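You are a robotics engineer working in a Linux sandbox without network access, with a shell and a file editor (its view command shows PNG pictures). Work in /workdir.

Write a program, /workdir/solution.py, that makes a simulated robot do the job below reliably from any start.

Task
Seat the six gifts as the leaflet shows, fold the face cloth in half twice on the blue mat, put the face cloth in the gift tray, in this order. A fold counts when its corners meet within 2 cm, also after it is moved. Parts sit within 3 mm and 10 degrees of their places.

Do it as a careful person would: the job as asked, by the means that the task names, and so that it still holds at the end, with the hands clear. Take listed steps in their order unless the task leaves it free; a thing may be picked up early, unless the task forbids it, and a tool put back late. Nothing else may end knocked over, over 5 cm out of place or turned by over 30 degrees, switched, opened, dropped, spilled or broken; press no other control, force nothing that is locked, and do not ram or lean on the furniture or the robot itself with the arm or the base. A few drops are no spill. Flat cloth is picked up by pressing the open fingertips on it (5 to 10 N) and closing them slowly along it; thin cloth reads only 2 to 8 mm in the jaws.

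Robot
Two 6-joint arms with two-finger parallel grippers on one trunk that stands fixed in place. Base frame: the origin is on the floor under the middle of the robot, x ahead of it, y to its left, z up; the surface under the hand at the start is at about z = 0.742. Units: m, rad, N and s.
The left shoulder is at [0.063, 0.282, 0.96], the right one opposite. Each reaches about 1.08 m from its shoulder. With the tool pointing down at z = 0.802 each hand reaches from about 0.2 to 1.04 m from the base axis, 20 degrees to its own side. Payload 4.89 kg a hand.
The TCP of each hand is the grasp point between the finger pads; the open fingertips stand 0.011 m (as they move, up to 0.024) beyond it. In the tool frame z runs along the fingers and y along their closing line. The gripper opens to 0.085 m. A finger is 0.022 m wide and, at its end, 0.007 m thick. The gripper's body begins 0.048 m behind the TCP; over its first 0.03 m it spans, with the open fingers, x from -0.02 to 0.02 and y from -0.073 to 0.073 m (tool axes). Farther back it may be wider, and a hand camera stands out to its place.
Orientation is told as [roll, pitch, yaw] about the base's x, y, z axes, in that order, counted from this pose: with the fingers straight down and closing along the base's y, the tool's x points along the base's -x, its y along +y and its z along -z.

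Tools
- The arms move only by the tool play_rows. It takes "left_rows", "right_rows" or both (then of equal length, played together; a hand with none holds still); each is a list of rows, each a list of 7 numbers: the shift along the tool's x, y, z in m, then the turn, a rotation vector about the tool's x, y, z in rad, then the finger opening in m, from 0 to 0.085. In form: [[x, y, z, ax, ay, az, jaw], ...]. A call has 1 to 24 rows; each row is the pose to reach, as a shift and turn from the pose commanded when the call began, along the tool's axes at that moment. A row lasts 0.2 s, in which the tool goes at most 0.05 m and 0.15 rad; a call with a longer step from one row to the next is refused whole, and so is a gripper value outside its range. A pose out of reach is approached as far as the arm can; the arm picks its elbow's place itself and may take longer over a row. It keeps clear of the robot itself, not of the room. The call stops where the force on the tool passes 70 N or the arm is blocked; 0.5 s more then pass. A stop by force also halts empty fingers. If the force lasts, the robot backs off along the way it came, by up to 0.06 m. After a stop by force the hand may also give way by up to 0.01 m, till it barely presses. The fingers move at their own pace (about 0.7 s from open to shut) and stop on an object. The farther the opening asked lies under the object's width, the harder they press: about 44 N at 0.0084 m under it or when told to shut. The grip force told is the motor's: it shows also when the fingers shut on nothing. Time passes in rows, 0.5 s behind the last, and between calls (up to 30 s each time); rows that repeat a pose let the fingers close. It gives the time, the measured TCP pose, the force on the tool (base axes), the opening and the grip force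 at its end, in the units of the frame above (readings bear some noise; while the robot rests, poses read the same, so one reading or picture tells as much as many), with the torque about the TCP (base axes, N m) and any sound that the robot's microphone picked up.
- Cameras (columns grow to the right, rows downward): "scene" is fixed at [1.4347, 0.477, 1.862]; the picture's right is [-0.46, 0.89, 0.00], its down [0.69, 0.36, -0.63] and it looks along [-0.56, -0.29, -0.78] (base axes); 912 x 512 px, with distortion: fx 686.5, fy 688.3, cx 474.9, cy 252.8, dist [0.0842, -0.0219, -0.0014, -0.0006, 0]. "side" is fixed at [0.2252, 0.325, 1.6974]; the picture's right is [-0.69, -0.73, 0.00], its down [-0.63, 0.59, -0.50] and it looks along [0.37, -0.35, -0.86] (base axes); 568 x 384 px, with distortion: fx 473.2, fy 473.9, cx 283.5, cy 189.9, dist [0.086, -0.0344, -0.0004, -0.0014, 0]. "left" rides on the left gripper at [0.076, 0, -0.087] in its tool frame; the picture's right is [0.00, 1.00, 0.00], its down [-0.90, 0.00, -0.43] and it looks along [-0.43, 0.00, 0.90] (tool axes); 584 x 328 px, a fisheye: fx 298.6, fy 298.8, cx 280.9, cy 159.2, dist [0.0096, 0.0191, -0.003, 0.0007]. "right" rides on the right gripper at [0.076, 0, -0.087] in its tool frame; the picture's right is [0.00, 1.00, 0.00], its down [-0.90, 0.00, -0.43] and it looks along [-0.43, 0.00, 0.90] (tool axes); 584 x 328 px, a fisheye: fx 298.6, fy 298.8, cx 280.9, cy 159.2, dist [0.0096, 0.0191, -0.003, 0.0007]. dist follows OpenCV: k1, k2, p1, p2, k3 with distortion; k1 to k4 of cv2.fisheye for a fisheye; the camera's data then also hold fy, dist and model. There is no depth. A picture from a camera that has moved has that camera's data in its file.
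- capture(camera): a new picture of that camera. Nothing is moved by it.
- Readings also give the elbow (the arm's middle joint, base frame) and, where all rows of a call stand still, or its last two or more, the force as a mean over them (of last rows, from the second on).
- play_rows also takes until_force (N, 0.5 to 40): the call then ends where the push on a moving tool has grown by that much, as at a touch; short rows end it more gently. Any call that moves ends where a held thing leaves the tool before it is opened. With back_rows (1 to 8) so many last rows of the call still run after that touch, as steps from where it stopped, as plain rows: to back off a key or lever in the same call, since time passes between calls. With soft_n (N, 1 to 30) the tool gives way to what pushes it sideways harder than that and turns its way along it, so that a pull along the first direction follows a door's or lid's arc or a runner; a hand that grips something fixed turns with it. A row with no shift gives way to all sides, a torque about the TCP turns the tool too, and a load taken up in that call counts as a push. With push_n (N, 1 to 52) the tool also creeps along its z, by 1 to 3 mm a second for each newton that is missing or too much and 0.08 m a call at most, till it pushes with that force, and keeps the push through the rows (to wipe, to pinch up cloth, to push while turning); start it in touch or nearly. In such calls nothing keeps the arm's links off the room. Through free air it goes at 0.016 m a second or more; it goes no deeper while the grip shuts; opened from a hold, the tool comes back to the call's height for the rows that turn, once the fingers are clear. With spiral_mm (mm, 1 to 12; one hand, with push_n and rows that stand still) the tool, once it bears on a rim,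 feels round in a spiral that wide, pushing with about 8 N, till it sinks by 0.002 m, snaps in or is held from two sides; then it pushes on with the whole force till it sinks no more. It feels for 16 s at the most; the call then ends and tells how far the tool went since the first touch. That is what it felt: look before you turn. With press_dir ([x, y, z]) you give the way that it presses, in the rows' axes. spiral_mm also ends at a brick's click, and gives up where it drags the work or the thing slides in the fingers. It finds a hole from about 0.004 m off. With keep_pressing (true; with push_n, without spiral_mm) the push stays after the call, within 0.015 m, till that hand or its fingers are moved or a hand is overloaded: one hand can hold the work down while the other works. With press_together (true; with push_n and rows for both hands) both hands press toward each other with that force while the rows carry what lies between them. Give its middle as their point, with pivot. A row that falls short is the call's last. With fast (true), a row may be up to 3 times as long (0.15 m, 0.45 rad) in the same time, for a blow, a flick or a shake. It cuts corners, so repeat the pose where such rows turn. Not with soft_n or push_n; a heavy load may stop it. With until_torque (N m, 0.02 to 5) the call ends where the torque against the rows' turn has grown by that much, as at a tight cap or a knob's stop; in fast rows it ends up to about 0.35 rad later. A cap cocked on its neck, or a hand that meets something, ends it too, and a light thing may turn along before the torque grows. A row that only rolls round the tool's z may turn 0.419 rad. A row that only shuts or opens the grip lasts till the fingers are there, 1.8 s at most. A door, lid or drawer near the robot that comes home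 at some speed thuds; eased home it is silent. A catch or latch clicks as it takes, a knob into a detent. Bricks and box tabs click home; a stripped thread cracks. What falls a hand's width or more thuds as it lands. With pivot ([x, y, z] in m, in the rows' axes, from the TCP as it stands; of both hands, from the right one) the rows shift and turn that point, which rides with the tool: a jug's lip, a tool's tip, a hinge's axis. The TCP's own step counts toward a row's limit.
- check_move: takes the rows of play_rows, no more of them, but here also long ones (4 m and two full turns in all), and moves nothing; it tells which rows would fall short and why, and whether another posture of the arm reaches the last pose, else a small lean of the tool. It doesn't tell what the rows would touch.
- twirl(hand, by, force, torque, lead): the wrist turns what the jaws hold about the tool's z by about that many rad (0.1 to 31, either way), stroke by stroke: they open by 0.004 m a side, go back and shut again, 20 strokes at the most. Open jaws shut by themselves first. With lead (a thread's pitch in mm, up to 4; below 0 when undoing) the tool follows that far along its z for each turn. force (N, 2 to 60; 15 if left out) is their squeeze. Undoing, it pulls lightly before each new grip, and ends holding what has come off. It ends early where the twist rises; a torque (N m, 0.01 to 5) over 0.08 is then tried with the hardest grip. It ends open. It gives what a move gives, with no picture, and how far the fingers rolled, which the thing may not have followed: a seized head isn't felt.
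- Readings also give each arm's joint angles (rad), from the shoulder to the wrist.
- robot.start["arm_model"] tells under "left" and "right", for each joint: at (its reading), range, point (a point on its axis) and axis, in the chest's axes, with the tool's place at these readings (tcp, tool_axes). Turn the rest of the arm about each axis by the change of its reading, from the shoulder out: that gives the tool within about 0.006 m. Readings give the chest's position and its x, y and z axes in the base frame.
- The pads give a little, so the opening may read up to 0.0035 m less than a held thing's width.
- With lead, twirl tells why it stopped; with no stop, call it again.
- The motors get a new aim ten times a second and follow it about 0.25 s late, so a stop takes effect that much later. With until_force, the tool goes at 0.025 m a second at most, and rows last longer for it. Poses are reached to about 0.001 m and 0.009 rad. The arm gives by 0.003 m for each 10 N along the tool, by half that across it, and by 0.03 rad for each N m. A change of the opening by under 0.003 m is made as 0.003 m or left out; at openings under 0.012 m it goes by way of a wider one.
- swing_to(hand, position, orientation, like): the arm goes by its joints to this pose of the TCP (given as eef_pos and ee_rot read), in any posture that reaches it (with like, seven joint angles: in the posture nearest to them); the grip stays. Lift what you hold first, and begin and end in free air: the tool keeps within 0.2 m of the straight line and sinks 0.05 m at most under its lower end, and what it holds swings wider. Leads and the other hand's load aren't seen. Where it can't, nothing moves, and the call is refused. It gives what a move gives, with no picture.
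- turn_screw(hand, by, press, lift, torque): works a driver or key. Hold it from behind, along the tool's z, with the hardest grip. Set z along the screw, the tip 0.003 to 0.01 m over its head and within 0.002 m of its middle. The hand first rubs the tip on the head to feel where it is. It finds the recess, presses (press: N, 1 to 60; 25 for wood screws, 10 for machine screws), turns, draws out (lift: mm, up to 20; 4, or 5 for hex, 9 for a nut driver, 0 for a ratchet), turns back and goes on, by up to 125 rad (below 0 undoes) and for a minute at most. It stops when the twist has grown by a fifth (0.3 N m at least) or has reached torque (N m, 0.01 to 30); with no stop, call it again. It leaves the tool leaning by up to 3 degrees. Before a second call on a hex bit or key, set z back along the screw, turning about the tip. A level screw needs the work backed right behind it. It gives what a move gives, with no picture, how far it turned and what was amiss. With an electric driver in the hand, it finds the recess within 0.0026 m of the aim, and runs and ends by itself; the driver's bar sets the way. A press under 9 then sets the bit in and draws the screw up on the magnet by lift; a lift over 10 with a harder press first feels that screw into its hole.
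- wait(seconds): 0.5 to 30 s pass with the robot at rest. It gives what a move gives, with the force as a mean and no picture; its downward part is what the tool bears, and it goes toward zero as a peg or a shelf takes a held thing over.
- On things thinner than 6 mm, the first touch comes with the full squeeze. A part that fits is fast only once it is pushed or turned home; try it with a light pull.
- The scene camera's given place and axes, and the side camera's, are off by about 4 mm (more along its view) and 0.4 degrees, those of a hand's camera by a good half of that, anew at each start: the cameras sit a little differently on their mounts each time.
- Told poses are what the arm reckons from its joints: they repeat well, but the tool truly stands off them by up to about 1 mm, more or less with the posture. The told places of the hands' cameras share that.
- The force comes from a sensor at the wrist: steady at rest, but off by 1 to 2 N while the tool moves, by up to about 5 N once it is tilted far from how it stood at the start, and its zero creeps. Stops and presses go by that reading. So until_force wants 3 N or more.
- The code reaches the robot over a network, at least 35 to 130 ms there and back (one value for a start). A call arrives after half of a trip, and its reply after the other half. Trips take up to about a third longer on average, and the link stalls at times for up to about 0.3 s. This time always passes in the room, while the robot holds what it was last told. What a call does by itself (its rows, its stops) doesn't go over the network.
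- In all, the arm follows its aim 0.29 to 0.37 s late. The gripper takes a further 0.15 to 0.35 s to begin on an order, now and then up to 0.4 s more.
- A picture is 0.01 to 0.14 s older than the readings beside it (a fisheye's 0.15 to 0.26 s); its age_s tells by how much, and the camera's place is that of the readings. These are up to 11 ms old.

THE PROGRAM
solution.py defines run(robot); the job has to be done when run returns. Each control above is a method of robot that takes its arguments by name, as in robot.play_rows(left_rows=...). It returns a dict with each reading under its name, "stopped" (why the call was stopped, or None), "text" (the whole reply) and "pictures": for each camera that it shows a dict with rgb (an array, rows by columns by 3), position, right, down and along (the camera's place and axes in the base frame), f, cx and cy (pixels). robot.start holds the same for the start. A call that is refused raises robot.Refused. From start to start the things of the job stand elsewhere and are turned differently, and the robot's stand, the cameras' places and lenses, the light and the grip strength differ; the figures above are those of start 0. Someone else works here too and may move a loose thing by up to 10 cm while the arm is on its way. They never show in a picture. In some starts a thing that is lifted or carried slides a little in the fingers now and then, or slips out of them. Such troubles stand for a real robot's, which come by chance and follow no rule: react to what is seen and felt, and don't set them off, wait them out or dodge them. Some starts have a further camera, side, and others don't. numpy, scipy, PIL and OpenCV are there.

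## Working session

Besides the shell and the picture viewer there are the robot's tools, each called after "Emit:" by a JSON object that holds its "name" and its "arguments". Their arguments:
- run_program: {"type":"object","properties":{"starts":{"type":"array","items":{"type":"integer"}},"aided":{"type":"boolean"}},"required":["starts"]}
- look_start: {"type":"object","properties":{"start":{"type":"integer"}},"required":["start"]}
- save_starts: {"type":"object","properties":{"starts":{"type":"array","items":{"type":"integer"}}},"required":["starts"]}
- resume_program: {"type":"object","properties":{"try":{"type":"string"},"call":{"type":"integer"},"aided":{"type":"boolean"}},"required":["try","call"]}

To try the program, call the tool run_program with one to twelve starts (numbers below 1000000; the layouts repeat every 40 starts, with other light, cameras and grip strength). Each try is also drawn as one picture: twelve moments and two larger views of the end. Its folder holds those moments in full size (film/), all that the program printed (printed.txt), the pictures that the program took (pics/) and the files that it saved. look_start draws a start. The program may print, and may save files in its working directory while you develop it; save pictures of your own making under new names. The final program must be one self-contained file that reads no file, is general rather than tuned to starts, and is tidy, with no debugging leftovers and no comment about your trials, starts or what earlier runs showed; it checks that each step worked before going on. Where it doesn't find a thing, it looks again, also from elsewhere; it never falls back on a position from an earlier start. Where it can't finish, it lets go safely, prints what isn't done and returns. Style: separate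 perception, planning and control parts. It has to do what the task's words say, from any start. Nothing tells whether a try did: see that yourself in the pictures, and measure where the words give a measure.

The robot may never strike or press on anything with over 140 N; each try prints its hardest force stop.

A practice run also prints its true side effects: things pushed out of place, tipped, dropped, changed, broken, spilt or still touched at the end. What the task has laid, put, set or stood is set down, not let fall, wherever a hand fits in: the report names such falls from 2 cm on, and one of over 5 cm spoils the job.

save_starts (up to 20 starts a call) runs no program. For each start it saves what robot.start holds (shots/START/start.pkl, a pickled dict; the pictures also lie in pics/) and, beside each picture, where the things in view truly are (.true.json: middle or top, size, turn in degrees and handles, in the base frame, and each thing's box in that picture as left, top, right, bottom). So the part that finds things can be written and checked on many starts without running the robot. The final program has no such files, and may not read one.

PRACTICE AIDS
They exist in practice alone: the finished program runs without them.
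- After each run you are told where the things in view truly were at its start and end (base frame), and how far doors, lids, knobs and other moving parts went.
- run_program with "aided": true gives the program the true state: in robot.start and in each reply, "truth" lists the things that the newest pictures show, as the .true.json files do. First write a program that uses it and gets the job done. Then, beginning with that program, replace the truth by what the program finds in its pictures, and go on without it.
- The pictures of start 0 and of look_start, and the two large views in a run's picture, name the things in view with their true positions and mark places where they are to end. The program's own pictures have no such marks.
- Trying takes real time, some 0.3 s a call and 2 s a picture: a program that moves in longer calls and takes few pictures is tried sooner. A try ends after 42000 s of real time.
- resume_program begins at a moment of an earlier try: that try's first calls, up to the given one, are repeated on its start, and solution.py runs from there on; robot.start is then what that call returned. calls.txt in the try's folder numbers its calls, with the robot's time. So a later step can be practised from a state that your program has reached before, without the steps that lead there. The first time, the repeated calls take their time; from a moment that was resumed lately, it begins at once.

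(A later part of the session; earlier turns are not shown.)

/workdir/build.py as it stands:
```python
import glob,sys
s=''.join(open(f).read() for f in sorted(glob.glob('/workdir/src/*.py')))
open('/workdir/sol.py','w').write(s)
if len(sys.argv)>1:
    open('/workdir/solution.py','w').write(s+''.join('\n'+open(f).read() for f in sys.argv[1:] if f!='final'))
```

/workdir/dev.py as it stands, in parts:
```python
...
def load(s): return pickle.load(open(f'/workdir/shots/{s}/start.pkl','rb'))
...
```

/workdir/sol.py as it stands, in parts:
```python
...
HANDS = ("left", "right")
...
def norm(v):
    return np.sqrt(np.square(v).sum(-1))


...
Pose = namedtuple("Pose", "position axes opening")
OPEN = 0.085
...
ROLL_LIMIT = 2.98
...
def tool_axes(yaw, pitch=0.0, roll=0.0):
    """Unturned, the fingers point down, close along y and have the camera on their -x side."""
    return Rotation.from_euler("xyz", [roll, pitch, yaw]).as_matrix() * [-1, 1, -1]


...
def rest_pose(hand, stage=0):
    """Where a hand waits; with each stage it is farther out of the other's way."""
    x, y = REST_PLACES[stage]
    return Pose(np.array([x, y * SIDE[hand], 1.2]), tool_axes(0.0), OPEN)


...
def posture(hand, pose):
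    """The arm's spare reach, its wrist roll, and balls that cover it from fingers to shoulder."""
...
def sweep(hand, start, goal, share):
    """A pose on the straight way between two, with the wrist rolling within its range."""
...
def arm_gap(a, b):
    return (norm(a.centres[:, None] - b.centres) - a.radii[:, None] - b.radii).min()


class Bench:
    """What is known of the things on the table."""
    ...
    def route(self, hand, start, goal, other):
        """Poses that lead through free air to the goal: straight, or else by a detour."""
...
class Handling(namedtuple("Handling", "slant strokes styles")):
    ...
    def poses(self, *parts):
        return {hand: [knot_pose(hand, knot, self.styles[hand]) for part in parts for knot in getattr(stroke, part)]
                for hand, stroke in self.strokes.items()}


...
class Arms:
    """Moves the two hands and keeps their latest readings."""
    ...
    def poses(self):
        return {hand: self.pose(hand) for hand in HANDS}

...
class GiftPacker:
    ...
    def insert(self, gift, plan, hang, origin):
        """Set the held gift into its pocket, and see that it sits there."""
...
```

```bash
cd /workdir && cat src/45_plan_cloth.py
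```

```text
# A knot of a stroke on the cloth: the fingertips' place, the heading along which they close, their
# opening, the wrist's tilt toward that heading, and whether the tool may lean to gain reach.
Knot = namedtuple("Knot", "point heading opening tilt loose", defaults=(0.0, 0.0, True))
# A stroke takes hold of the cloth with a kind of grip, may lift it clear, leads it somewhere and
# leaves it there.
Stroke = namedtuple("Stroke", "grip take lift lead leave", defaults=([], [], []))
# How a hand does a stroke: on which side its camera is, and its pitch about the closing line.
STYLES = [(side, pitch) for pitch in (0.0, 0.15, -0.15, 0.3, -0.3, 0.45, -0.45, 0.6, -0.6) for side in (1, -1)]

PINCH = 0.05
# A grip at a corner stands this far from the hem beside it.
GRIP_INSET = 0.018
CLOTH_HOVER = TABLE + 0.085
# The first fold puts the upper layer this far toward the end that stays down in the second, to
# make up for the shorter way of the inner layers round the second crease.
LAYER_LEAD = 0.012
# How far short of its goal the fingers stop with a scooped hem, which unrolls when they open.
FIRST_SHORT, SECOND_SHORT = 0.035, 0.039
# By the number of layers: how far inside its hem a scoop holds the cloth down, how far from the
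# corner it does so, and at which height the shut fingertips move the top layer alone.
SCOOP_DEPTH = {1: 0.037, 2: 0.043}
SCOOP_INSET = {1: 0.019, 2: 0.058}
NUDGE_HEIGHT = {2: 0.0075, 4: 0.017, IN_TRAY: 0.019}
# The folded cloth is carried by a grip this far inside its open corner.
SQUEEZE_DEPTH = 0.027
# That grip shifts the top layer away from the first crease, so it is laid this much short.
CARRY_CREEP = 0.003


def knot_pose(hand, knot, style):
    side, pitch = style
    axes = leaned(tool_axes(knot.heading + side * np.pi / 2, pitch), direction(knot.heading), knot.tilt)
    home = unit((ARM_BASE[hand] - knot.point)[:2])
    for lean in np.arange(0, 0.81 if knot.loose else 0.01, 0.04):
        tool = leaned(axes, home, lean)
        rise = 0.011 * abs(tool[2, 0]) + knot.opening / 2 * (abs(tool[2, 1]) - abs(axes[2, 1]))
        pose = tips_at(knot.point + UP * rise, tool, knot.opening)
        if wrist_span(hand, pose) < UPPER_ARM + FOREARM - 0.012:
            break
    return pose


def narrowed(stroke, share):
    """A stroke that makes only a share of its move from the end of its lift to the start of its lead."""
    shift = (1 - share) * (stroke.lift[-1].point - stroke.lead[0].point)
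    lead, leave = ([knot._replace(point=knot.point + shift) for knot in part] for part in stroke[-2:])
    return stroke._replace(lead=lead, leave=leave)


class Handling(namedtuple("Handling", "slant strokes styles")):
    """A stroke and a style for one hand or both; slant tells how far from upright the tools are."""

    def poses(self, *parts):
        return {hand: [knot_pose(hand, knot, self.styles[hand]) for part in parts for knot in getattr(stroke, part)]
                for hand, stroke in self.strokes.items()}


def stroke_options(bench, hand, stroke):
    """Each style in which a hand can do a stroke, the most upright first, with the arm's postures."""
    _, take, lift, lead, leave = stroke
    closing = [take[1]._replace(opening=take[1].opening / 3), take[-1]]
    knots = take[1::-1] + closing + lift + lead[::-1 - len(lead) // 12 * 3][::-1] + leave[-1:]
    knots += narrowed(stroke, 0.0).lead[:0:-2] if lift else []
    other = other_hand(hand)
    resting = posture(other, rest_pose(other, -1))
    for style in STYLES:
        arms = []
        for knot in knots:
            pose = knot_pose(hand, knot, style)
            arm = posture(hand, pose)
            if bench.margin(hand, pose, resting) < 0 or bench.tray_room(arm) < 0.001:
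                break
            if arms and abs(arm.roll - arms[-1].roll) > np.pi:
                break
            arms.append(arm)
        else:
            yield style, arms


def plan_handling(bench, strokes):
    """The most upright way for the hands to do their strokes together, or None."""
    first, *other = [stroke_options(bench, hand, stroke) for hand, stroke in strokes.items()]
    first = list(itertools.islice(first, None if other else 1))
    choices = [(sum(abs(style[1]) for style, _ in choice), choice)
               for choice in (itertools.product(first, *other) if first else ())]
    for total, choice in sorted(choices, key=lambda c: c[0]):
        styles, arms = zip(*choice)
        if not other or min(map(arm_gap, *arms)) > 0.02:
            return Handling(total, strokes, dict(zip(strokes, styles)))
    return None


def slant(plan):
    return np.inf if plan is None else plan.slant


def cheapest(rated):
    """Of pairs of a cost and a plan or None, the plan for which cost and slant are least."""
    return min(rated, key=lambda pair: pair[0] + slant(pair[1]), default=(0, None))[1]


def best_hand(bench, stroke):
    """The stroke done by the hand that stays most nearly upright in it, or None."""
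    hands = sorted(HANDS, key=lambda hand: norm(ARM_BASE[hand] - stroke.take[0].point))
    return min((plan_handling(bench, {hand: stroke}) for hand in hands), key=slant)


def pinch_grip(point, inward):
    """Above a point, open on the cloth there, and shut; this takes the top layer alone."""
    return Stroke("pinch", [
        Knot(at_height(point, CLOTH_HOVER), inward, PINCH, 0.0, False),
        Knot(at_height(point, TABLE + 0.007), inward, PINCH, 0.0, False),
        Knot(at_height(point + 0.4 * PINCH * direction(inward), TABLE + 0.004), inward, 0.0, 0.0, False)])


def scoop_grip(edge, inward, layers):
    """The inner finger rests on the layers while the outer one, on the mat, pushes them up to it."""
    knots, way, thickness = [], direction(inward), 0.0038 * layers
    depth = SCOOP_DEPTH[layers]
    for opening in np.linspace(depth + 0.012, thickness + 0.005, 14):
        tilt = np.arcsin(thickness / (opening + 0.007))
        point = edge + (depth - opening / 2 * np.cos(tilt)) * way
        z = TABLE + thickness - 0.0013 - opening / 2 * np.sin(tilt)
        knots.append(Knot(at_height(point, z), inward, opening, -tilt, False))
    return Stroke("scoop", [knots[0]._replace(point=at_height(knots[0].point, CLOTH_HOVER)), *knots,
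                            knots[-1]._replace(opening=0.0)])


def flap(grip):
    """How much of the hem lies folded back when the cloth is laid down from this grip."""
    return 0.058 if grip.grip == "pinch" else FIRST_SHORT


def brush_knots(last, way, opening=0.035, length=0.08, rise=0.0):
    """The fingers open and brush the hem that they held, which lies folded back, out flat."""
    return [last._replace(point=last.point + shift, opening=opening)
            for shift in (at_height(0.012 * way), at_height(length * way, rise))]


def arc_knots(start, end, height=0.065):
    """From a knot over an arc to a point, where the tool is upright."""
    return [Knot(start.point + (end - start.point) * (t / 2 + (1 - np.cos(np.pi * t)) / 4)
                 + UP * height * np.sin(np.pi * t), start.heading, 0.0, start.tilt * (1 - t))
            for t in np.linspace(0, 1, 17)[1:]]


def first_fold_strokes(square, hands, toward):
    """Corners 0 and 3 of the square go onto 1 and 2; toward is 1 to lead to 3's side, else -1."""
    strokes, across = {}, unit(square[2] - square[1])
    for hand, held, met, side in zip(hands, square[[0, 3]], square[[1, 2]], (1, -1)):
        way, inset = unit(met - held), SCOOP_INSET[1] * side * across
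        grip = scoop_grip(held + inset, heading(way), 1)
        end = met + inset - FIRST_SHORT * way + toward * LAYER_LEAD * across
        lead = arc_knots(grip.take[-1], at_height(end, TABLE + 0.018))
        strokes[hand] = grip._replace(lead=lead, leave=brush_knots(lead[-1], way, 0.03, 0.042, 0.012))
    return strokes


def strip_of(square, toward):
    """The corners after the first fold: the free ones, first that which moves next, then the crease's."""
    creased = (square[:2].mean(0), square[2:].mean(0))[::-toward]
    return np.array([*square[1:3][::toward], *creased])


def stack_of(strip):
    """The corners after the second fold: that at which all four meet, then along the ends of the strip."""
    return np.array([strip[1], strip[2], strip[2:].mean(0), strip[:2].mean(0)])


def second_fold_stroke(strip):
    way = unit(strip[1] - strip[0])
    inset = SCOOP_INSET[2] * leftward(way) * np.sign(leftward(way) @ (strip[3] - strip[0]))
    skew = way * ((strip[3] - strip[0]) @ way) * SCOOP_INSET[2] / norm(strip[3] - strip[0])
    grip = scoop_grip(strip[0] + inset + skew, heading(way), 2)
    lead = arc_knots(grip.take[-1], at_height(strip[1] + inset - skew - SECOND_SHORT * way, TABLE + 0.03))
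    return grip._replace(lead=lead, leave=brush_knots(lead[-1], way, 0.04, 0.07, 0.004))


def plan_nudge(bench, point, shift, layers):
    """How the shut fingertips slide the top layer of the folded cloth along, or None."""
    z = TABLE + NUDGE_HEIGHT[layers]
    path = [at_height(*spot) for spot in ((point, CLOTH_HOVER), (point, z), (point + shift, z),
                                          (point + shift, z + 0.015), (point + shift, z + 0.03))]
    strokes = ([Knot(spot, heading(shift) + turn, loose=False) for spot in path] for turn in (0.0, np.pi / 2))
    return min((best_hand(bench, Stroke("touch", knots[:2], [], knots[2:3], knots[3:])) for knots in strokes),
               key=slant)


def plan_pat(bench, stack, layers):
    """How the shut fingertips press the open corner of the folded cloth flat, or None."""
    return plan_nudge(bench, stack[0] + 0.036 * direction(bisector(stack, 0)), np.zeros(2), layers)


def raising_stroke(stack):
    """Squeeze the folded cloth across the corner at which its four corners meet, and raise it on end."""
    way, across = direction(bisector(stack, 0)), bisector(stack, 0) + np.pi / 2
    point = at_height(stack[0] + SQUEEZE_DEPTH * way, TABLE - 0.0015)
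    closing = [Knot(point, across, opening, loose=False) for opening in np.linspace(OPEN, 0.02, 16)]
    take = [closing[0]._replace(point=at_height(point, CLOTH_HOVER)), *closing,
            Knot(point + UP * 0.001, across, loose=False)]
    return Stroke("scoop", take, lead=[Knot(point + at_height(run * way, rise), across)
                                       for run, rise in ((0.012, 0.05), (0.05, 0.12), (0.09, 0.2))])


def stow_stroke(stack, place):
    """Lift the folded cloth and draw it down onto a place in the tray."""
    stroke, way = raising_stroke(stack), direction(bisector(place, 0))
    held, last = stroke.lead[-1], raising_stroke(place).take[-1]
    down = [Knot(at_height(last.point[:2] + run * way, TRAY_FLOOR + rise), last.heading)
            for run, rise in ((0.1, 0.196), (0.1, 0.146), (0.05, 0.086), (0.015, 0.036), (0.0, 0.006))]
    over = [Knot(held.point + t * (down[0].point - held.point), held.heading + t * wrap(last.heading - held.heading))
            for t in (1 / 3, 2 / 3)]
    opened = down[-1]._replace(opening=0.066)
    return stroke._replace(lead=stroke.lead + over + down,
                           leave=[opened, opened._replace(point=opened.point + UP * 0.08)])


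Stowing = namedtuple("Stowing", "slant handling place")


def plan_stowing(bench, stack):
    """How one hand takes the folded cloth to the tray and where its corners will be, or None."""
    rated, middle = [], to_world(bench.tray, box(*COMPARTMENT).mean(0))
    for turn in wrap(bench.tray[2] + np.pi / 2 * np.arange(4) - heading(stack[1] - stack[0])):
        place = turned(stack - stack.mean(0), turn)
        place += middle - 0.011 * unit(place[0])
        plan = best_hand(bench, stow_stroke(stack, place))
        rated.append((0.03 * abs(turn), plan and Stowing(plan.slant, plan, place)))
    return cheapest(rated)


Folding = namedtuple("Folding", "slant handling strip")


def plan_folding(bench, square, bound=np.inf):
    """How to do both folds and lift the result, with side 3-0 of the square going first; or None."""
    if box_distance(bench.mat, MAT, strip_of(square, 1)).max() > -0.01:
        return None
    plans = []
    for toward in (1, -1):
        strip = strip_of(square, toward)
        later = 2 * slant(best_hand(bench, raising_stroke(stack_of(strip))))
        if later < bound:
            later += 2 * slant(best_hand(bench, second_fold_stroke(strip)))
        if later < bound:
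            first = min((plan_handling(bench, first_fold_strokes(square, hands, toward))
                         for hands in (HANDS, HANDS[::-1])), key=slant)
            plans += [Folding(first.slant + later, first, strip)] if first else []
    return min(plans, key=slant, default=None)


def folding_places(bench):
    """Squares on the free part of the mat, those best within both arms' reach first."""
    rated = []
    for centre in Chart(bench.mat, MAT - CLOTH, 0.02).points.reshape(-1, 2):
        for angle in bench.mat[2] + np.radians(np.arange(0, 360, 15)):
            square = to_world(np.array([*centre, angle]), centred_box((CLOTH, CLOTH)))
            if box_distance(bench.mat, MAT, square).max() > -0.035:
                continue
            if box_distance(bench.tray, TRAY, np.linspace(square, np.roll(square, 1, 0), 6)).min() < 0.04:
                continue
            far = np.array([norm(square - ARM_BASE[hand][:2]) for hand in HANDS]) - (0, 0.06, 0.06, 0)
            stretch = min(max(far[0, :2].max(), far[1, 2:].max()), max(far[1, :2].max(), far[0, 2:].max()))
            rated.append((max(stretch, 0.8) + 0.1 * stretch - 0.05 * np.cos(angle)
                          + 0.2 * abs(to_local(bench.mat, centre)[1]), square))
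    return [square for _, square in sorted(rated, key=lambda r: r[0])]


def plan_workplaces(bench):
    """Squares on which the cloth can be spread out for folding, the best first, and that one's slant."""
    found = []
    for count, square in enumerate(folding_places(bench)):
        if found and count > max(300 * found[0][0], 400 - 80 * len(found)):
            break
        bound = min([np.inf] + [least for least, other in found if same_place(square, other)]) - 0.01
        plan = plan_folding(bench, square, bound) if bound > 0 else None
        if slant(plan) < bound:
            found = [pair for pair in found if not same_place(square, pair[1])] + [(plan.slant, square)]
            found.sort(key=lambda pair: pair[0])
    if not found:
        raise Unfinished("there is no room within reach to fold the face cloth")
    return [square for least, square in found[:6] if least < found[0][0] + 1], found[0][0]


def same_place(square, other):
    return norm(square[:, None] - other).min(1).max() < 0.06


def free_room(bench, point):
    """How far a point lies inside the part of the mat that the tray leaves free."""
    return min(-box_distance(bench.mat, MAT, point), box_distance(bench.tray, TRAY, point) - 0.01)


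def lay_strokes(bench, grips, end, way):
    """Lift the cloth clear by one grip or two, and draw it down onto the mat, going that way to the end.

    Of two grips the first comes to the left of the way, and they are a hem's length apart.
    """
    hang, span = (0.2, CLOTH - 0.02) if len(grips) == 2 else (0.29, 0.0)
    middle = np.mean([grip.take[-1].point for grip in grips], 0)
    rise = np.interp(box_distance(bench.tray, TRAY, middle), (0.05, 0.2), (hang + 0.05, 0.5 * hang))
    raised, strokes = middle + UP * rise, []
    down = [at_height(end - run * way, TABLE + height) for run, height in (
        (hang + 0.04, hang + 0.05), (0.7 * hang + 0.035, 0.7 * hang), (0.05, 0.03), (0.0, 0.011))]
    for grip, out in zip(grips, (leftward(way), -leftward(way))):
        held = grip.take[-1]
        arm = (held.point - middle)[:2]
        twist = wrap(heading(out) - heading(arm) if span else heading(way) - held.heading)
        turn = twist + wrap(heading(way) - held.heading - twist, np.pi)
        slack = np.clip(norm(arm) - 0.005, 0.0, 0.1) * unit(arm)
        lift = [Knot(raised + t * (down[0] - raised) + at_height(turned(slack, t * twist))
                     + UP * t * (1 - t) * (down[0] - raised), held.heading + t * turn) for t in np.linspace(0, 1, 4)]
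        lead = [Knot(point + at_height(span / 2 * out), held.heading + turn) for point in down]
        strokes.append(grip._replace(lift=lift, lead=lead, leave=brush_knots(lead[-1], way, length=flap(grip) + 0.022)))
    return strokes


def plan_drag(bench, grips, centre):
    """How one hand lays the cloth out by the first of the grips that it can do, or None."""
    lines = []
    for way, back in itertools.product(direction(bench.mat[2] + np.arange(12) * np.pi / 6), (0.08, 0.14)):
        tail = centre - back * way
        stretch = max(norm(tail + 0.05 * way - ARM_BASE[hand][:2]) for hand in HANDS)
        if (free_room(bench, tail) > 0.06 and free_room(bench, tail + 0.34 * way) > 0.03
                and box_distance(bench.tray, TRAY, tail + 0.37 * way) > 0.05):
            lines.append((min(free_room(bench, tail), 0.12) - max(stretch, 0.8), tail + 0.29 * way, way))
    for grip in grips:
        if not best_hand(bench, grip):
            continue
        inward = direction(grip.take[0].heading)
        for _, end, way in sorted(lines, key=lambda line: -line[0] - 0.02 * line[2] @ inward):
            plan = best_hand(bench, *lay_strokes(bench, [grip], end, way))
            if plan:
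                return plan
    return None


def plan_spread(bench, grips, squares):
    """How both hands lay the cloth by the ends of a hem on the first square that allows it, or None."""
    short = np.mean([flap(grip) for grip in grips])
    pairings = [hands for hands in (HANDS, HANDS[::-1]) if plan_handling(bench, dict(zip(hands, grips)))]
    for square in squares:
        rated = []
        for hands, k, order in itertools.product(pairings, range(4), (1, -1)):
            hem, way = square[[k, k - 1]], unit(square[k] - square[k - 3])
            strokes = lay_strokes(bench, grips[::order], hem.mean(0) - short * way, way)
            twist = max(abs(stroke.lift[-1].heading - stroke.lift[0].heading) for stroke in strokes)
            turns_over = any(direction(stroke.lead[0].heading) @ way > 0 for stroke in strokes)
            if twist < 2.9 and turns_over and box_distance(bench.tray, TRAY, hem + 0.04 * way).min() > 0.025:
                rated.append((0.1 * twist - 2 * min(0.04, free_room(bench, hem.mean(0) - 0.29 * way)),
                              plan_handling(bench, dict(zip(hands[::order], strokes)))))
        if cheapest(rated):
            return cheapest(rated)
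    return None


def plan_relaying(bench, quad, squares):
    """How both hands scoop up a hem of the cloth that lies open and lay it smooth on a square."""
    rated = []
    for a, b in zip(quad, np.roll(quad, -1, 0)):
        inset = GRIP_INSET * unit(b - a)
        grips = [scoop_grip(point, heading(b - a) + np.pi / 2, 1) for point in (a + inset, b - inset)]
        rated.append((30 * max(0.0, CLOTH - norm(b - a)), plan_spread(bench, grips, squares)))
    return cheapest(rated)


def hem_grip(corner, side):
    """A grip that folds up the hem on one side of a corner."""
    hem = corner.inward + side * corner.half
    edge, inward = corner.point + GRIP_INSET * direction(hem), hem - side * np.pi / 2
    if corner.upper:
        return pinch_grip(edge + (0.006 + PINCH / 2) * direction(inward), inward)
    return scoop_grip(edge, inward, 1)._replace(grip="grope")


def hem_between(a, b, outline):
    """How likely two corners are the ends of one hem, and the grips for that hem."""
    runs, guesses = np.linspace(0.04, CLOTH - 0.035, 30)[:, None], []
    for sides in itertools.product((1, -1), repeat=2):
        one, other = (c.point + runs * direction(c.inward + side * c.half) for c, side in zip((a, b), sides))
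        guesses.append((norm(one - other[::-1]).min(), sides))
    fit = np.interp(norm(a.point - b.point) / CLOTH, (0.4, 0.8, 0.94, 1.04, 1.09), (0.3, 0.8, 1, 1, 0), left=0)
    outside = np.mean(norm(np.linspace(a.point, b.point, 20)[:, None] - outline[::3]).min(1) < 0.012)
    return (a.likeness * b.likeness * fit * (0.6 + 0.4 * outside),
            [hem_grip(corner, side) for corner, side in zip((a, b), min(guesses)[1])])


def pinch_near(outline, target, inward):
    """The pinch nearest to a target in which both open fingers stand on the cloth, or None."""
    ring = np.float32(outline[::3])
    spots = turned([(x, y) for x in (-PINCH / 2, PINCH / 2) for y in (-0.006, 0.006)], inward)
    points = Chart((*target, inward), (0.11, 0.11), 0.003).points.reshape(-1, 2)
    for point in points[np.argsort(norm(points - target))]:
        if all(cv2.pointPolygonTest(ring, tuple(point + spot), True) > 0.004 for spot in spots):
            return pinch_grip(point, inward)
    return None


def single_grips(cloth, chance):
    """Grips for one hand: at the cloth's own corners, at what sticks out, or where it is nearest."""
    outline, middle = cloth.outline, cloth.outline.mean(0)
    for corner in sorted(cloth.corners, key=lambda c: chance() - c.likeness):
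        yield from (hem_grip(corner, side) for side in (1, -1) if corner.likeness > 0.55)
    nearest = outline[norm(outline).argmin()]
    ends = sorted(cloth.tips, key=lambda tip: chance() + norm(tip.point) - 4 * norm(tip.point - middle))
    for (point, inward, *_), turn in itertools.product(
            ends + [(nearest, heading(middle - nearest)), (middle, 0.0)], (0.0, 0.8, -0.8, 1.6)):
        yield from filter(None, [pinch_near(outline, point, inward + turn)])


def plan_unfolding(bench, cloth, squares, last, chance):
    """The next move toward a flat cloth: not by the same two corners as the last, and varied by chance."""
    laid = [np.mean([knot.point[:2] for knot in stroke.leave], 0) for stroke in last.strokes.values()] if last else []
    hems = []
    for pair in itertools.combinations(cloth.corners, 2):
        score, grips = hem_between(*pair, cloth.outline)
        again = len(laid) == 2 and all(norm(laid - corner.point).min() < 0.06 for corner in pair)
        hems.append((score * (0.3 if again and area(cloth.outline) < 0.75 * CLOTH ** 2 else 1 + chance()), grips))
    hems.sort(key=lambda hem: -hem[0])
    plans = ((-3 * score, plan_spread(bench, grips, squares)) for score, grips in hems[:8] if score > 0.15)
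    return (cheapest(itertools.islice((pair for pair in plans if pair[1]), 3))
            or plan_drag(bench, single_grips(cloth, chance), squares[0].mean(0)))
```

```bash
cd /workdir && cat > exp/p1.py <<'EOF'
def trial(folder,arms,eyes,bench,st):
    R=arms.robot
    print(arms.readings['text'])
    P=arms.poses()
    a,b=[posture(h,P[h]) for h in HANDS]
    G=norm(a.centres[:,None]-b.centres)-a.radii[:,None]-b.radii
    print('gap',G.min(),np.unravel_index(G.argmin(),G.shape))
    print(a.centres,b.centres)
    print(R.r.start.get('arm_model'))
    way=bench.route('right',P['right'],rest_pose('right'),a)
    print('way',way)
    now=P['right']
    path=sweep('right',now,way[0],np.linspace(0,1,21))[1:]
    rows=[np.concatenate([(p.position-now.position)@now.axes,Rotation.from_matrix(now.axes.T@p.axes).as_rotvec(),[p.opening]]).tolist() for p in path]
    print([round(arm_gap(a,posture('right',p)),3) for p in path])
    r=R.check_move(right_rows=rows)
    print({k:v for k,v in r.items()})
    r=R.check_move(right_rows=[[0,0,-0.05,0,0,0,0.085]])
    print({k:v for k,v in r.items()})
EOF
python res.py exp/p1.py 060:435:116; python - <<'EOF'
import pickle
s=pickle.load(open('/workdir/shots/0/start.pkl','rb'))
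print(s['arm_model'])
EOF
```

```text
{'left': {'at': [-0.02059, 0.22916, 0.0, 1.66435, 1.89368, 1.5708, -0.02059], 'range': [[-2.96706, 2.96706], [-1.65806, 1.95477], [0.0, 0.0], [0.03491, 2.86234], [-1.15192, 4.76475], [-2.96706, 2.96706], [-3.05433, 3.05433]], 'point': [[0.06, 0.42, 0.0], [0.0628, 0.282, 0.0], [0.0628, 0.282, 0.0], [0.1567, 0.415, 0.4139], [0.5284, 0.4226, 0.2896], [0.531, 0.2957, 0.2896], [0.631, 0.2977, 0.1896]], 'axis': [[0.0, 0.0, -1.0], [-0.0206, 0.9998, 0.0], [0.0, 0.0, 0.0], [-0.0206, 0.9998, 0.0], [0.0206, -0.9998, 0.0], [0.9998, 0.0206, 0.0002], [-0.0002, 0.0, 1.0]], 'slides': [False, False, False, False, False, False, False], 'tcp': [0.631, 0.2977, 0.0476], 'tool_axes': [[-1.0, 0.0001, -0.0002], [0.0001, 1.0, 0.0], [0.0002, 0.0, -1.0]]}, 'right': {'at': [0.10594, 0.12252, 0.0, 1.61076, 1.73276, 1.56888, 0.10559], 'range': [[-2.96706, 2.96706], [-1.65806, 1.95477], [0.0, 0.0], [0.03491, 2.86234], [-1.15192, 4.76475], [-2.96706, 2.96706], [-3.05433, 3.05433]], 'point': [[0.06, -0.42, 0.0], [0.0454, -0.2828, 0.0], [0.0454, -0.2828, 0.0], [0.1109, -0.4076, 0.4218], [0.4956, -0.3667, 0.3584], [0.4822, -0.2404, 0.3584], [0.5815, -0.2296, 0.2584]], 'axis': [[0.0, 0.0, 1.0], [-0.1057, 0.9944, 0.0], [0.0, 0.0, 0.0], [-0.1057, 0.9944, 0.0], [0.1057, -0.9944, 0.0], [-0.9944, -0.1057, 0.0005], [-0.0007, 0.0019, -1.0]], 'slides': [False, False, False, False, False, False, False], 'tcp': [0.5814, -0.2293, 0.1163], 'tool_axes': [[-1.0, -0.0004, 0.0007], [-0.0004, 1.0, 0.0019], [-0.0007, 0.0019, -1.0]]}}
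```

Emit:
{"name": "resume_program", "arguments": {"try": "060_start435", "call": 116, "aided": true}}

```text
start 435: the program ran to its end; ended at 314 s after 2 calls; force stops 0; side effects: none; picture: runs/061_start435/film.png
truly, at the start (base frame, m): gift tray middle [0.405, 0.053, 0.759], turned -179.0 degrees; face cream jar middle [0.514, -0.156, 0.76], turned 119.0 degrees; serum bottle middle [0.621, -0.057, 0.754], turned -76.0 degrees; eye cream pot middle [0.672, 0.129, 0.756], turned -152.0 degrees; lip balm pot middle [0.703, -0.064, 0.756], turned -141.0 degrees; guest soap middle [0.61, -0.142, 0.754], turned 59.0 degrees; guest soap middle [0.587, 0.064, 0.754], turned -61.0 degrees; face cloth middle [0.83, 0.131, 0.765], its own corners [[0.914, 0.144, 0.745], [0.793, 0.098, 0.748], [0.711, 0.092, 0.745], [0.864, 0.099, 0.777]], 28% lying open; blue mat top [0.629, 0.028, 0.742], turned -175.0 degrees; gift tray top [0.406, 0.0, 0.746], turned -179.0 degrees; gift leaflet middle [0.693, -0.314, 0.873], turned -171.0 degrees
truly, at the end (base frame, m): gift tray middle [0.405, 0.053, 0.759], turned 174.0 degrees; face cream jar middle [0.482, 0.132, 0.784], turned 86.0 degrees; serum bottle middle [0.429, 0.138, 0.778], turned 174.0 degrees; eye cream pot middle [0.38, 0.118, 0.78], turned -156.0 degrees; lip balm pot middle [0.386, 0.169, 0.78], turned -150.0 degrees; guest soap middle [0.335, 0.123, 0.778], turned -6.0 degrees; guest soap middle [0.341, 0.173, 0.778], turned -6.0 degrees; face cloth middle [0.83, 0.131, 0.765], its own corners [[0.914, 0.144, 0.745], [0.793, 0.098, 0.748], [0.711, 0.092, 0.745], [0.864, 0.099, 0.777]], 28% lying open; blue mat top [0.629, 0.028, 0.742], turned -175.0 degrees;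 gift tray top [0.4, 0.0, 0.746], turned 174.0 degrees
 cloth', 'centre': [0.83, 0.131, 0.765], 'corners': [[0.851, 0.06, 0.752], [0.908, 0.186, 0.76], [0.734, 0.156, 0.769], [0.711, 0.092, 0.745]], 'top_z': 0.809, 'own_corners': [[0.914, 0.144, 0.745], [0.793, 0.098, 0.748], [0.711, 0.092, 0.745], [0.864, 0.099, 0.777]], 'lies_open': 0.28}, {'name': 'blue mat', 'top': [0.629, 0.028, 0.742], 'size': [0.744, 0.456], 'yaw': -175.0}, {'name': 'gift tray', 'top': [0.4, 0.0, 0.746], 'size': [0.198, 0.172], 'yaw': 174.0}], 'pictures': {}}
{'stopped': None, 'text': 'right hand would fall short: row 1 (row 1: the arm would meet the other arm; short by 0.05 m and 0.0 rad; no clear posture reaches the last pose from here; it does with the tool turned by [-0.017, 0.262, -0.035] rad about the base axes)', 'right hand would fall short': 'row 1 (row 1: the arm would meet the other arm; short by 0.05 m and 0.0 rad; no clear posture reaches the last pose from here; it does with the tool turned by [-0.017, 0.262, -0.035] rad about the base axes)', 'truth': [{'name': 'gift tray', 'centre': [0.405, 0.053, 0.759], 'size': [0.21, 0.29, 0.035], 'yaw': 174.0, 'tilt': 0, 'foot_top_z': [0.742, 0.777]}, {'name': 'face cream jar', 'centre': [0.482, 0.132, 0.784], 'size': [0.048, 0.048, 0.036], 'yaw': 86.0, 'tilt': 0, 'foot_top_z': [0.766, 0.802]}, {'name': 'serum bottle', 'centre': [0.429, 0.138, 0.778], 'size': [0.028, 0.075, 0.024], 'yaw': 174.0, 'tilt': 0, 'foot_top_z': [0.766, 0.79]}, {'name': 'eye cream pot', 'centre': [0.38, 0.118, 0.78], 'size': [0.034, 0.034, 0.029], 'yaw': -156.0, 'tilt': 0, 'foot_top_z': [0.766, 0.795]}, {'name': 'lip balm pot', 'centre': [0.386, 0.169, 0.78], 'size': [0.028, 0.028, 0.028], 'yaw': -150.0, 'tilt': 0, 'foot_top_z': [0.766, 0.794]}, {'name': 'guest soap', 'centre':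 [0.335, 0.123, 0.778], 'size': [0.03, 0.04, 0.025], 'yaw': -6.0, 'tilt': 0, 'foot_top_z': [0.766, 0.791]}, {'name': 'guest soap', 'centre': [0.341, 0.173, 0.778], 'size': [0.03, 0.04, 0.025], 'yaw': -6.0, 'tilt': 0, 'foot_top_z': [0.766, 0.791]}, {'name': 'face cloth', 'centre': [0.83, 0.131, 0.765], 'corners': [[0.851, 0.06, 0.752], [0.908, 0.186, 0.76], [0.734, 0.156, 0.769], [0.711, 0.092, 0.745]], 'top_z': 0.809, 'own_corners': [[0.914, 0.144, 0.745], [0.793, 0.098, 0.748], [0.711, 0.092, 0.745], [0.864, 0.099, 0.777]], 'lies_open': 0.28}, {'name': 'blue mat', 'top': [0.629, 0.028, 0.742], 'size': [0.744, 0.456], 'yaw': -175.0}, {'name': 'gift tray', 'top': [0.4, 0.0, 0.746], 'size': [0.198, 0.172], 'yaw': 174.0}], 'pictures': {}}
```

```bash
cd /workdir && cut -c1-900 runs/061_start435/printed.txt | sed "s/'truth'.*//"
```

```text
taken
gap 0.03381802154522307 (np.int64(20), np.int64(9))
[[0.7867 0.0938 1.1174]
 [0.8697 0.1401 1.1175]
 [0.7773 0.0942 1.15  ]
 [0.8742 0.1482 1.1502]
 [0.7788 0.1013 1.1866]
 [0.8672 0.1506 1.1868]
 [0.861  0.0576 1.2388]
 [0.8197 0.1317 1.2312]
 [0.8149 0.14   1.2955]
 [0.81   0.1485 1.3618]
 [0.7121 0.1662 1.3522]
 [0.7239 0.2321 1.3522]
 [0.7358 0.2981 1.3522]
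 [0.6825 0.3077 1.3381]
 [0.6292 0.3173 1.324 ]
 [0.5758 0.3269 1.3099]
 [0.5225 0.3366 1.2958]
 [0.4692 0.3462 1.2817]
 [0.4158 0.3558 1.2676]
 [0.3625 0.3654 1.2535]
 [0.3387 0.2336 1.2535]
 [0.2782 0.2445 1.1948]
 [0.2177 0.2554 1.1361]
 [0.1572 0.2663 1.0774]
 [0.0967 0.2772 1.0187]
 [0.0362 0.2881 0.96  ]] [[ 0.3819  0.1059  0.865 ]
 [ 0.446   0.1761  0.865 ]
 [ 0.373   0.1032  0.8976]
 [ 0.4478  0.1852  0.8976]
 [ 0.3723  0.1105  0.9342]
 [ 0.4405  0.1853  0.9342]
 [ 0.4642  0.0951  0.9861]
 [ 0.4016  0.1523  0.9787]
 [ 0.3946  0.1587  1.043 ]
 [ 0.3874  0.1652  1.1093]
 [ 0.3221  0.0895  1.1097]
 [ 0.3729  0.0457  1.1097]
 [ 0.4236  0.002   1.1097]
 [ 0.3928 -0.0338  1.1398]
 [ 0.3619 -0.0696  1.1698]
 [ 0.331  -0.1054  1.1998]
 [ 0.3002 -0.1413  1.2298]
 [ 0.2693 -0.1771  1.2598]
 [ 0.2385 -0.2129  1.2898]
 [ 0.2076 -0.2487  1.3199]
 [ 0.1061 -0.1612  1.3199]
 [ 0.0766 -0.1955  1.2479]
 [ 0.0471 -0.2297  1.1759]
 [ 0.0175 -0.264   1.1039]
 [-0.012  -0.2983  1.032 ]
 [-0.0415 -0.3325  0.96  ]]
{'left': {'at': [-0.06545, -0.01222, 0.0, 1.71147, 1.6996, 1.57045, -0.06545], 'range': [[-2.96706, 2.96706], [-1.65806, 1.95477], [0.0, 0.0], [0.03491, 2.86234], [-1.15192, 4.76475], [-2.96706, 2.96706], [-3.05433, 3.05433]], 'point': [[0.06, 0.42, 0.0], [0.069, 0.2823, 0.0], [0.069, 0.2823, 0.0], [0.0553, 0.4127, 0.425], [0.4432, 0.4381, 0.3748], [0.4515, 0.3114, 0.3748], [0.5513, 0.3179, 0.2748]], 'axis': [[0.0, 0.0, -1.0], [-0.0654, 0.9979, 0.0], [0.0, 0.0, 0.0], [-0.0654, 0.9979, 0.0], [0.0654, -0.9979, 0.0], [0.9979, 0.0654, 0.0004], [-0.0004, 0.0004, 1.0]], 'slides': [False, False, False, False, False, False, False], 'tcp': [0.5514, 0.3178, 0.1328], 'tool_axes': [[-1.0, 0.0001, -0.0004], [0.0001, 1.0, -0.0004], [0.0004, -0.0004, -1.0]]}, 'right': {'at': [0.14696, 0.07994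, 0.0, 1.67464, 1.75545, 1.57115, 0.14713], 'range': [[-2.96706, 2.96706], [-1.65806, 1.95477], [0.0, 0.0], [0.0
way [Pose(position=array([ 0.42, -0.42,  1.2 ]), axes=array([[-1.,  0., -0.],
       [-0.,  1., -0.],
       [-0.,  0., -1.]]), opening=0.085)]
[np.float64(0.035), np.float64(0.043), np.float64(0.057), np.float64(0.075), np.float64(0.097), np.float64(0.122), np.float64(0.148), np.float64(0.176), np.float64(0.205), np.float64(0.234), np.float64(0.265), np.float64(0.296), np.float64(0.327), np.float64(0.358), np.float64(0.38), np.float64(0.402), np.float64(0.426), np.float64(0.439), np.float64(0.434), np.float64(0.431)]
{'stopped': None, 'text': 'right hand would fall short: row 1, 2, 3, 4, 5, 6, 7, 8, 9, 10, 11, 12, 13, 14, 15, 16, 17, 18, 19, 20 (row 1: the arm would meet the other arm; short by 0.028 m and 0.087 rad; another posture of the arm reaches the last pose)', 'right hand would fall short': 'row 1, 2, 3, 4, 5, 6, 7, 8, 9, 10, 11, 12, 13, 14, 15, 16, 17, 18, 19, 20 (row 1: the arm would meet the other arm; short by 0.028 m and 0.087 rad; another posture of the arm reaches the last pose)', 
{'stopped': None, 'text': 'right hand would fall short: row 1 (row 1: the arm would meet the other arm; short by 0.05 m and 0.0 rad; no clear posture reaches the last pose from here; it does with the tool turned by [-0.017, 0.262, -0.035] rad about the base axes)', 'right hand would fall short': 'row 1 (row 1: the arm would meet the other arm; short by 0.05 m and 0.0 rad; no clear posture reaches the last pose from here; it does with the tool turned by [-0.017, 0.262, -0.035] rad about the base axes)', 
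```

```bash
cd /workdir && cat > exp/p2.py <<'EOF'
import pickle
def rows_of(now,path): return [np.concatenate([(p.position-now.position)@now.axes,Rotation.from_matrix(now.axes.T@p.axes).as_rotvec(),[p.opening]]).tolist() for p in path]
def run(robot):
    bench=Bench(); arms=Arms(robot,bench)
    rng=np.random.default_rng(int(abs(robot.start['left_eef_pos'][0])*1e5))
    P=arms.poses(); out=[]
    def ok(h,p):
        a=posture(h,p); return a.slack>0.008 and abs(a.roll)<ROLL_LIMIT
    def rnd(h,near):
        while 1:
            pos=np.array([rng.uniform(0.1,0.45) if near else rng.uniform(0.25,0.95),rng.uniform(-0.5,0.5) if near else rng.uniform(-0.35,0.35),rng.uniform(0.76,1.25) if rng.random()<.6 else rng.uniform(.76,.9)])
            p=Pose(pos,tool_axes(rng.uniform(-np.pi,np.pi),rng.uniform(-.7,.9),rng.normal(0,.2)),rng.choice([0,OPEN]))
            if ok(h,p): return p
    t0=time.time()
    while time.time()-t0<900 and len(out)<2500:
        near=rng.random()<.4
        if near:
            h=HANDS[rng.integers(2)]; g=rnd(h,True)
            sh=np.r_[np.linspace(0,.4,5)[1:],np.linspace(.43,1,20)]
            paths={h:sweep(h,P[h],g,sh)}
        else:
            G={h:rnd(h,False) for h in HANDS}; sh=np.linspace(0,1,30)
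            S={h:sweep(h,P[h],G[h],sh) for h in HANDS}
            gaps=np.array([arm_gap(posture('left',a),posture('right',b)) for a,b in zip(S['left'],S['right'])])
            if gaps.min()>0.05: continue
            i0=max(1,np.argmax(gaps<0.11)-1); i1=np.argmax(gaps<-0.02) if gaps.min()<-0.02 else gaps.argmin()
            sh=np.r_[np.linspace(0,sh[i0],7)[1:-1],np.linspace(sh[i0],sh[i1],19)]
            paths={h:sweep(h,P[h],G[h],sh) for h in HANDS}
        if not all(ok(h,p) for h in paths for p in paths[h]): continue
        try: text=robot.check_move(**{h+'_rows':rows_of(P[h],paths[h]) for h in paths})['text']
        except robot.Refused as e: text='REFUSED '+str(e)
        out.append(dict(start={h:tuple(P[h]) for h in HANDS},paths={h:[tuple(p) for p in paths[h]] for h in paths},text=text))
    pickle.dump(out,open('checks.pkl','wb')); print(len(out),time.time()-t0)
EOF
python build.py exp/p2.py
```

```text
(no output)
```

Emit:
{"name": "run_program", "arguments": {"starts": [435,428,437], "aided": true}}

```text
start 435: the program ran to its end; ended at 173 s after 2500 calls; force stops 0; side effects: none; picture: runs/062_start435/film.png
truly, at the start (base frame, m): gift tray middle [0.405, 0.053, 0.759], turned -179.0 degrees; face cream jar middle [0.514, -0.156, 0.76], turned 119.0 degrees; serum bottle middle [0.621, -0.057, 0.754], turned -76.0 degrees; eye cream pot middle [0.672, 0.129, 0.756], turned -152.0 degrees; lip balm pot middle [0.703, -0.064, 0.756], turned -141.0 degrees; guest soap middle [0.61, -0.142, 0.754], turned 59.0 degrees; guest soap middle [0.587, 0.064, 0.754], turned -61.0 degrees; face cloth middle [0.83, 0.131, 0.765], its own corners [[0.914, 0.144, 0.745], [0.793, 0.098, 0.748], [0.711, 0.092, 0.745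], [0.864, 0.099, 0.777]], 28% lying open; blue mat top [0.629, 0.028, 0.742], turned -175.0 degrees; gift tray top [0.406, 0.0, 0.746], turned -179.0 degrees; gift leaflet middle [0.693, -0.314, 0.873], turned -171.0 degrees
truly, at the end (base frame, m): gift tray middle [0.405, 0.053, 0.759], turned -179.0 degrees; face cream jar middle [0.514, -0.156, 0.76], turned 119.0 degrees; serum bottle middle [0.621, -0.057, 0.754], turned -76.0 degrees; eye cream pot middle [0.672, 0.129, 0.756], turned -152.0 degrees; lip balm pot middle [0.703, -0.064, 0.756], turned -141.0 degrees; guest soap middle [0.61, -0.142, 0.754], turned 59.0 degrees; guest soap middle [0.587, 0.064, 0.754], turned -61.0 degrees; face cloth middle [0.83, 0.131, 0.765], its own corners [[0.914, 0.144, 0.745], [0.793, 0.098, 0.748], [0.711, 0.092, 0.745], [0.864, 0.099, 0.777]], 28% lying open; blue mat top [0.629, 0.028, 0.742], turned -175.0 degrees; gift tray top [0.406, 0.0, 0.746], turned -179.0 degrees; gift leaflet middle [0.693, -0.314, 0.873], turned -171.0 degrees
2500 396.92322993278503

start 428: the program ran to its end; ended at 197 s after 2500 calls; force stops 0; side effects: none; picture: runs/062_start428/film.png
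truly, at the start (base frame, m): gift tray middle [0.394, -0.163, 0.759], turned 176.0 degrees; face cream jar middle [0.607, 0.041, 0.76], turned -123.0 degrees; serum bottle middle [0.626, -0.073, 0.754], turned 33.0 degrees; eye cream pot middle [0.696, -0.131, 0.756], turned 144.0 degrees; lip balm pot middle [0.653, -0.202, 0.756], turned 110.0 degrees; guest soap middle [0.588, -0.151, 0.754], turned -124.0 degrees; guest soap middle [0.735, 0.045, 0.754], turned -17.0 degrees; face cloth middle [0.892, -0.152, 0.768], its own corners [[0.96, -0.117, 0.745], [0.848, -0.168, 0.748], [0.778, -0.185, 0.745], [0.932, -0.207, 0.745]], 23% lying open; blue mat top [0.638, -0.138, 0.742], turned 177.0 degrees; gift tray top [0.39, -0.216, 0.746], turned 176.0 degrees; gift leaflet middle [0.563, -0.474, 0.873], turned 174.0 degrees; boxed perfume middle [0.763, -0.735, 0.925], turned 94.0 degrees
truly, at the end (base frame, m): gift tray middle [0.394, -0.163, 0.759], turned 176.0 degrees; face cream jar middle [0.607, 0.041, 0.76], turned -123.0 degrees; serum bottle middle [0.626, -0.073, 0.754], turned 33.0 degrees; eye cream pot middle [0.696, -0.131, 0.756], turned 144.0 degrees; lip balm pot middle [0.653, -0.202, 0.756], turned 110.0 degrees; guest soap middle [0.588, -0.151, 0.754], turned -124.0 degrees; guest soap middle [0.735, 0.045, 0.754], turned -17.0 degrees; face cloth middle [0.892, -0.152, 0.768], its own corners [[0.96, -0.117, 0.745], [0.848, -0.168, 0.748], [0.778, -0.185, 0.745], [0.932, -0.207, 0.745]], 23% lying open; blue mat top [0.638, -0.138, 0.742], turned 177.0 degrees; gift tray top [0.39, -0.216, 0.746], turned 176.0 degrees; gift leaflet middle [0.563, -0.474, 0.873], turned 174.0 degrees; boxed perfume middle [0.763, -0.735, 0.925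], turned 94.0 degrees
2500 433.59822154045105

start 437: the program ran to its end; ended at 132 s after 2500 calls; force stops 0; side effects: none; picture: runs/062_start437/film.png
truly, at the start (base frame, m): gift tray middle [0.41, -0.108, 0.759], turned -173.0 degrees; face cream jar middle [0.708, 0.088, 0.76], turned 14.0 degrees; serum bottle middle [0.615, -0.007, 0.754], turned 147.0 degrees; eye cream pot middle [0.704, -0.153, 0.756], turned 177.0 degrees; lip balm pot middle [0.574, -0.166, 0.756], turned 142.0 degrees; guest soap middle [0.787, -0.211, 0.754], turned -67.0 degrees; guest soap middle [0.597, 0.075, 0.754], turned 142.0 degrees; face cloth middle [0.809, -0.105, 0.768], its own corners [[0.856, -0.041, 0.745], [0.787, -0.146, 0.748], [0.746, -0.202, 0.745], [0.871, -0.12, 0.764]], 24% lying open; blue mat top [0.658, -0.09, 0.742], turned -178.0 degrees; gift tray top [0.416, -0.16, 0.746], turned -173.0 degrees; gift leaflet middle [0.609, -0.439, 0.873], turned 180.0 degrees; boxed perfume middle [0.832, -0.675, 0.925], turned 99.0 degrees; boxed perfume middle [0.905, -0.671, 0.925], turned 96.0 degrees
truly, at the end (base frame, m): gift tray middle [0.41, -0.108, 0.759], turned -173.0 degrees; face cream jar middle [0.708, 0.088, 0.76], turned 14.0 degrees; serum bottle middle [0.615, -0.007, 0.754], turned 147.0 degrees; eye cream pot middle [0.704, -0.153, 0.756], turned 177.0 degrees; lip balm pot middle [0.574, -0.166, 0.756], turned 142.0 degrees; guest soap middle [0.787, -0.211, 0.754], turned -67.0 degrees; guest soap middle [0.597, 0.075, 0.754], turned 142.0 degrees; face cloth middle [0.809, -0.105, 0.768], its own corners [[0.856, -0.041, 0.745], [0.787, -0.146, 0.748], [0.746, -0.202, 0.745], [0.871, -0.12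, 0.764]], 24% lying open; blue mat top [0.658, -0.09, 0.742], turned -178.0 degrees; gift tray top [0.416, -0.16, 0.746], turned -173.0 degrees; gift leaflet middle [0.609, -0.439, 0.873], turned 180.0 degrees; boxed perfume middle [0.832, -0.675, 0.925], turned 99.0 degrees; boxed perfume middle [0.905, -0.671, 0.925], turned 96.0 degrees
2500 388.3698146343231
```

```bash
cd /workdir && cat > t/chk.py <<'EOF'
import pickle,glob,re,collections,sys
sys.path.insert(0,'/workdir')
from sol import *
np.set_printoptions(precision=3,suppress=True,linewidth=200)
D=sum((pickle.load(open(f,'rb')) for f in sorted(glob.glob('/workdir/runs/062*/checks.pkl'))),[])
def parse(t):
    out={}
    for l in t.split('\n'):
        m=re.match(r'(left|right) hand would fall short: .*?\(row (\d+): (.*?);(?: short by ([\d.]+) m and ([\d.]+) rad)?',l)
        if m: out[m[1]]=(int(m[2]),m[3],float(m[4] or 0),float(m[5] or 0))
    return out
for d in D:
    d['res']=parse(d['text']); d['paths']={h:[Pose(*p) for p in v] for h,v in d['paths'].items()}; d['start']={h:Pose(*p) for h,p in d['start'].items()}
if __name__=='__main__':
    C=collections.Counter((len(d['paths']),tuple(sorted({v[1] for v in d['res'].values()})) or d['text'][:60]) for d in D)
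    for k,v in C.most_common(): print(v,k)
    for d in [d for d in D if len(d['paths'])==2 and d['res']][:6]:
        print(d['res'],np.array([arm_gap(posture('left',a),posture('right',b)) for a,b in zip(*d['paths'].values())]))
EOF
python t/chk.py
```

```text
3006 (1, 'every row is in reach')
2113 (2, 'every row is in reach')
930 (2, ('the arm would meet the other arm',))
656 (1, ('the arm would meet the other arm',))
365 (1, ("the arm would meet the robot's body",))
331 (1, ('joint 6 at its end (1 is at the shoulder)',))
78 (2, ('joint 6 at its end (1 is at the shoulder)',))
10 (1, ("the arm can't take that pose from this posture",))
5 (2, ('joint 3 at its end (1 is at the shoulder)',))
4 (2, ('joint 6 at its end (1 is at the shoulder)', 'the arm would meet the other arm'))
1 (2, ("the arm would meet the robot's body",))
1 (2, ('joint 6 at its end (1 is at the shoulder)', "the arm would meet the robot's body"))
{'left': (23, 'the arm would meet the other arm', 0.008, 0.052), 'right': (24, 'the arm would meet the other arm', 0.009, 0.017)} [ 0.33   0.284  0.239  0.197  0.156  0.116  0.106  0.096  0.085  0.075  0.065  0.056  0.046  0.037  0.028  0.02   0.013  0.008  0.004  0.003 -0.001 -0.006 -0.016 -0.025]
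{'left': (22, 'the arm would meet the other arm', 0.003, 0.0)} [0.337 0.305 0.256 0.215 0.185 0.12  0.115 0.11  0.105 0.101 0.096 0.091 0.086 0.081 0.076 0.071 0.066 0.061 0.055 0.05  0.044 0.039 0.033 0.027]
{'left': (23, 'the arm would meet the other arm', 0.008, 0.017), 'right': (22, 'the arm would meet the other arm', 0.009, 0.035)} [ 0.339  0.29   0.242  0.198  0.159  0.126  0.118  0.109  0.098  0.089  0.08   0.071  0.06   0.05   0.043  0.038  0.035  0.027  0.021  0.01  -0.002 -0.013 -0.024 -0.033]
{'right': (21, 'the arm would meet the other arm', 0.005, 0.0)} [ 0.339  0.299  0.26   0.218  0.172  0.126  0.115  0.103  0.092  0.081  0.07   0.059  0.049  0.039  0.029  0.02   0.012  0.004 -0.003 -0.008 -0.013 -0.023 -0.033 -0.042]
{'right': (18, 'the arm would meet the other arm', 0.005, 0.0)} [ 0.323  0.271  0.226  0.183  0.15   0.115  0.106  0.097  0.088  0.078  0.069  0.06   0.052  0.043  0.034  0.026  0.018  0.01   0.002 -0.005 -0.012 -0.018 -0.024 -0.029]
{'left': (17, 'the arm would meet the other arm', 0.005, 0.017), 'right': (16, 'the arm would meet the other arm', 0.008, 0.035)} [ 0.315  0.268  0.229  0.181  0.152  0.13   0.119  0.108  0.098  0.088  0.078  0.069  0.06   0.051  0.042  0.035  0.027  0.019  0.009 -0.002 -0.012 -0.021 -0.03  -0.038]
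```

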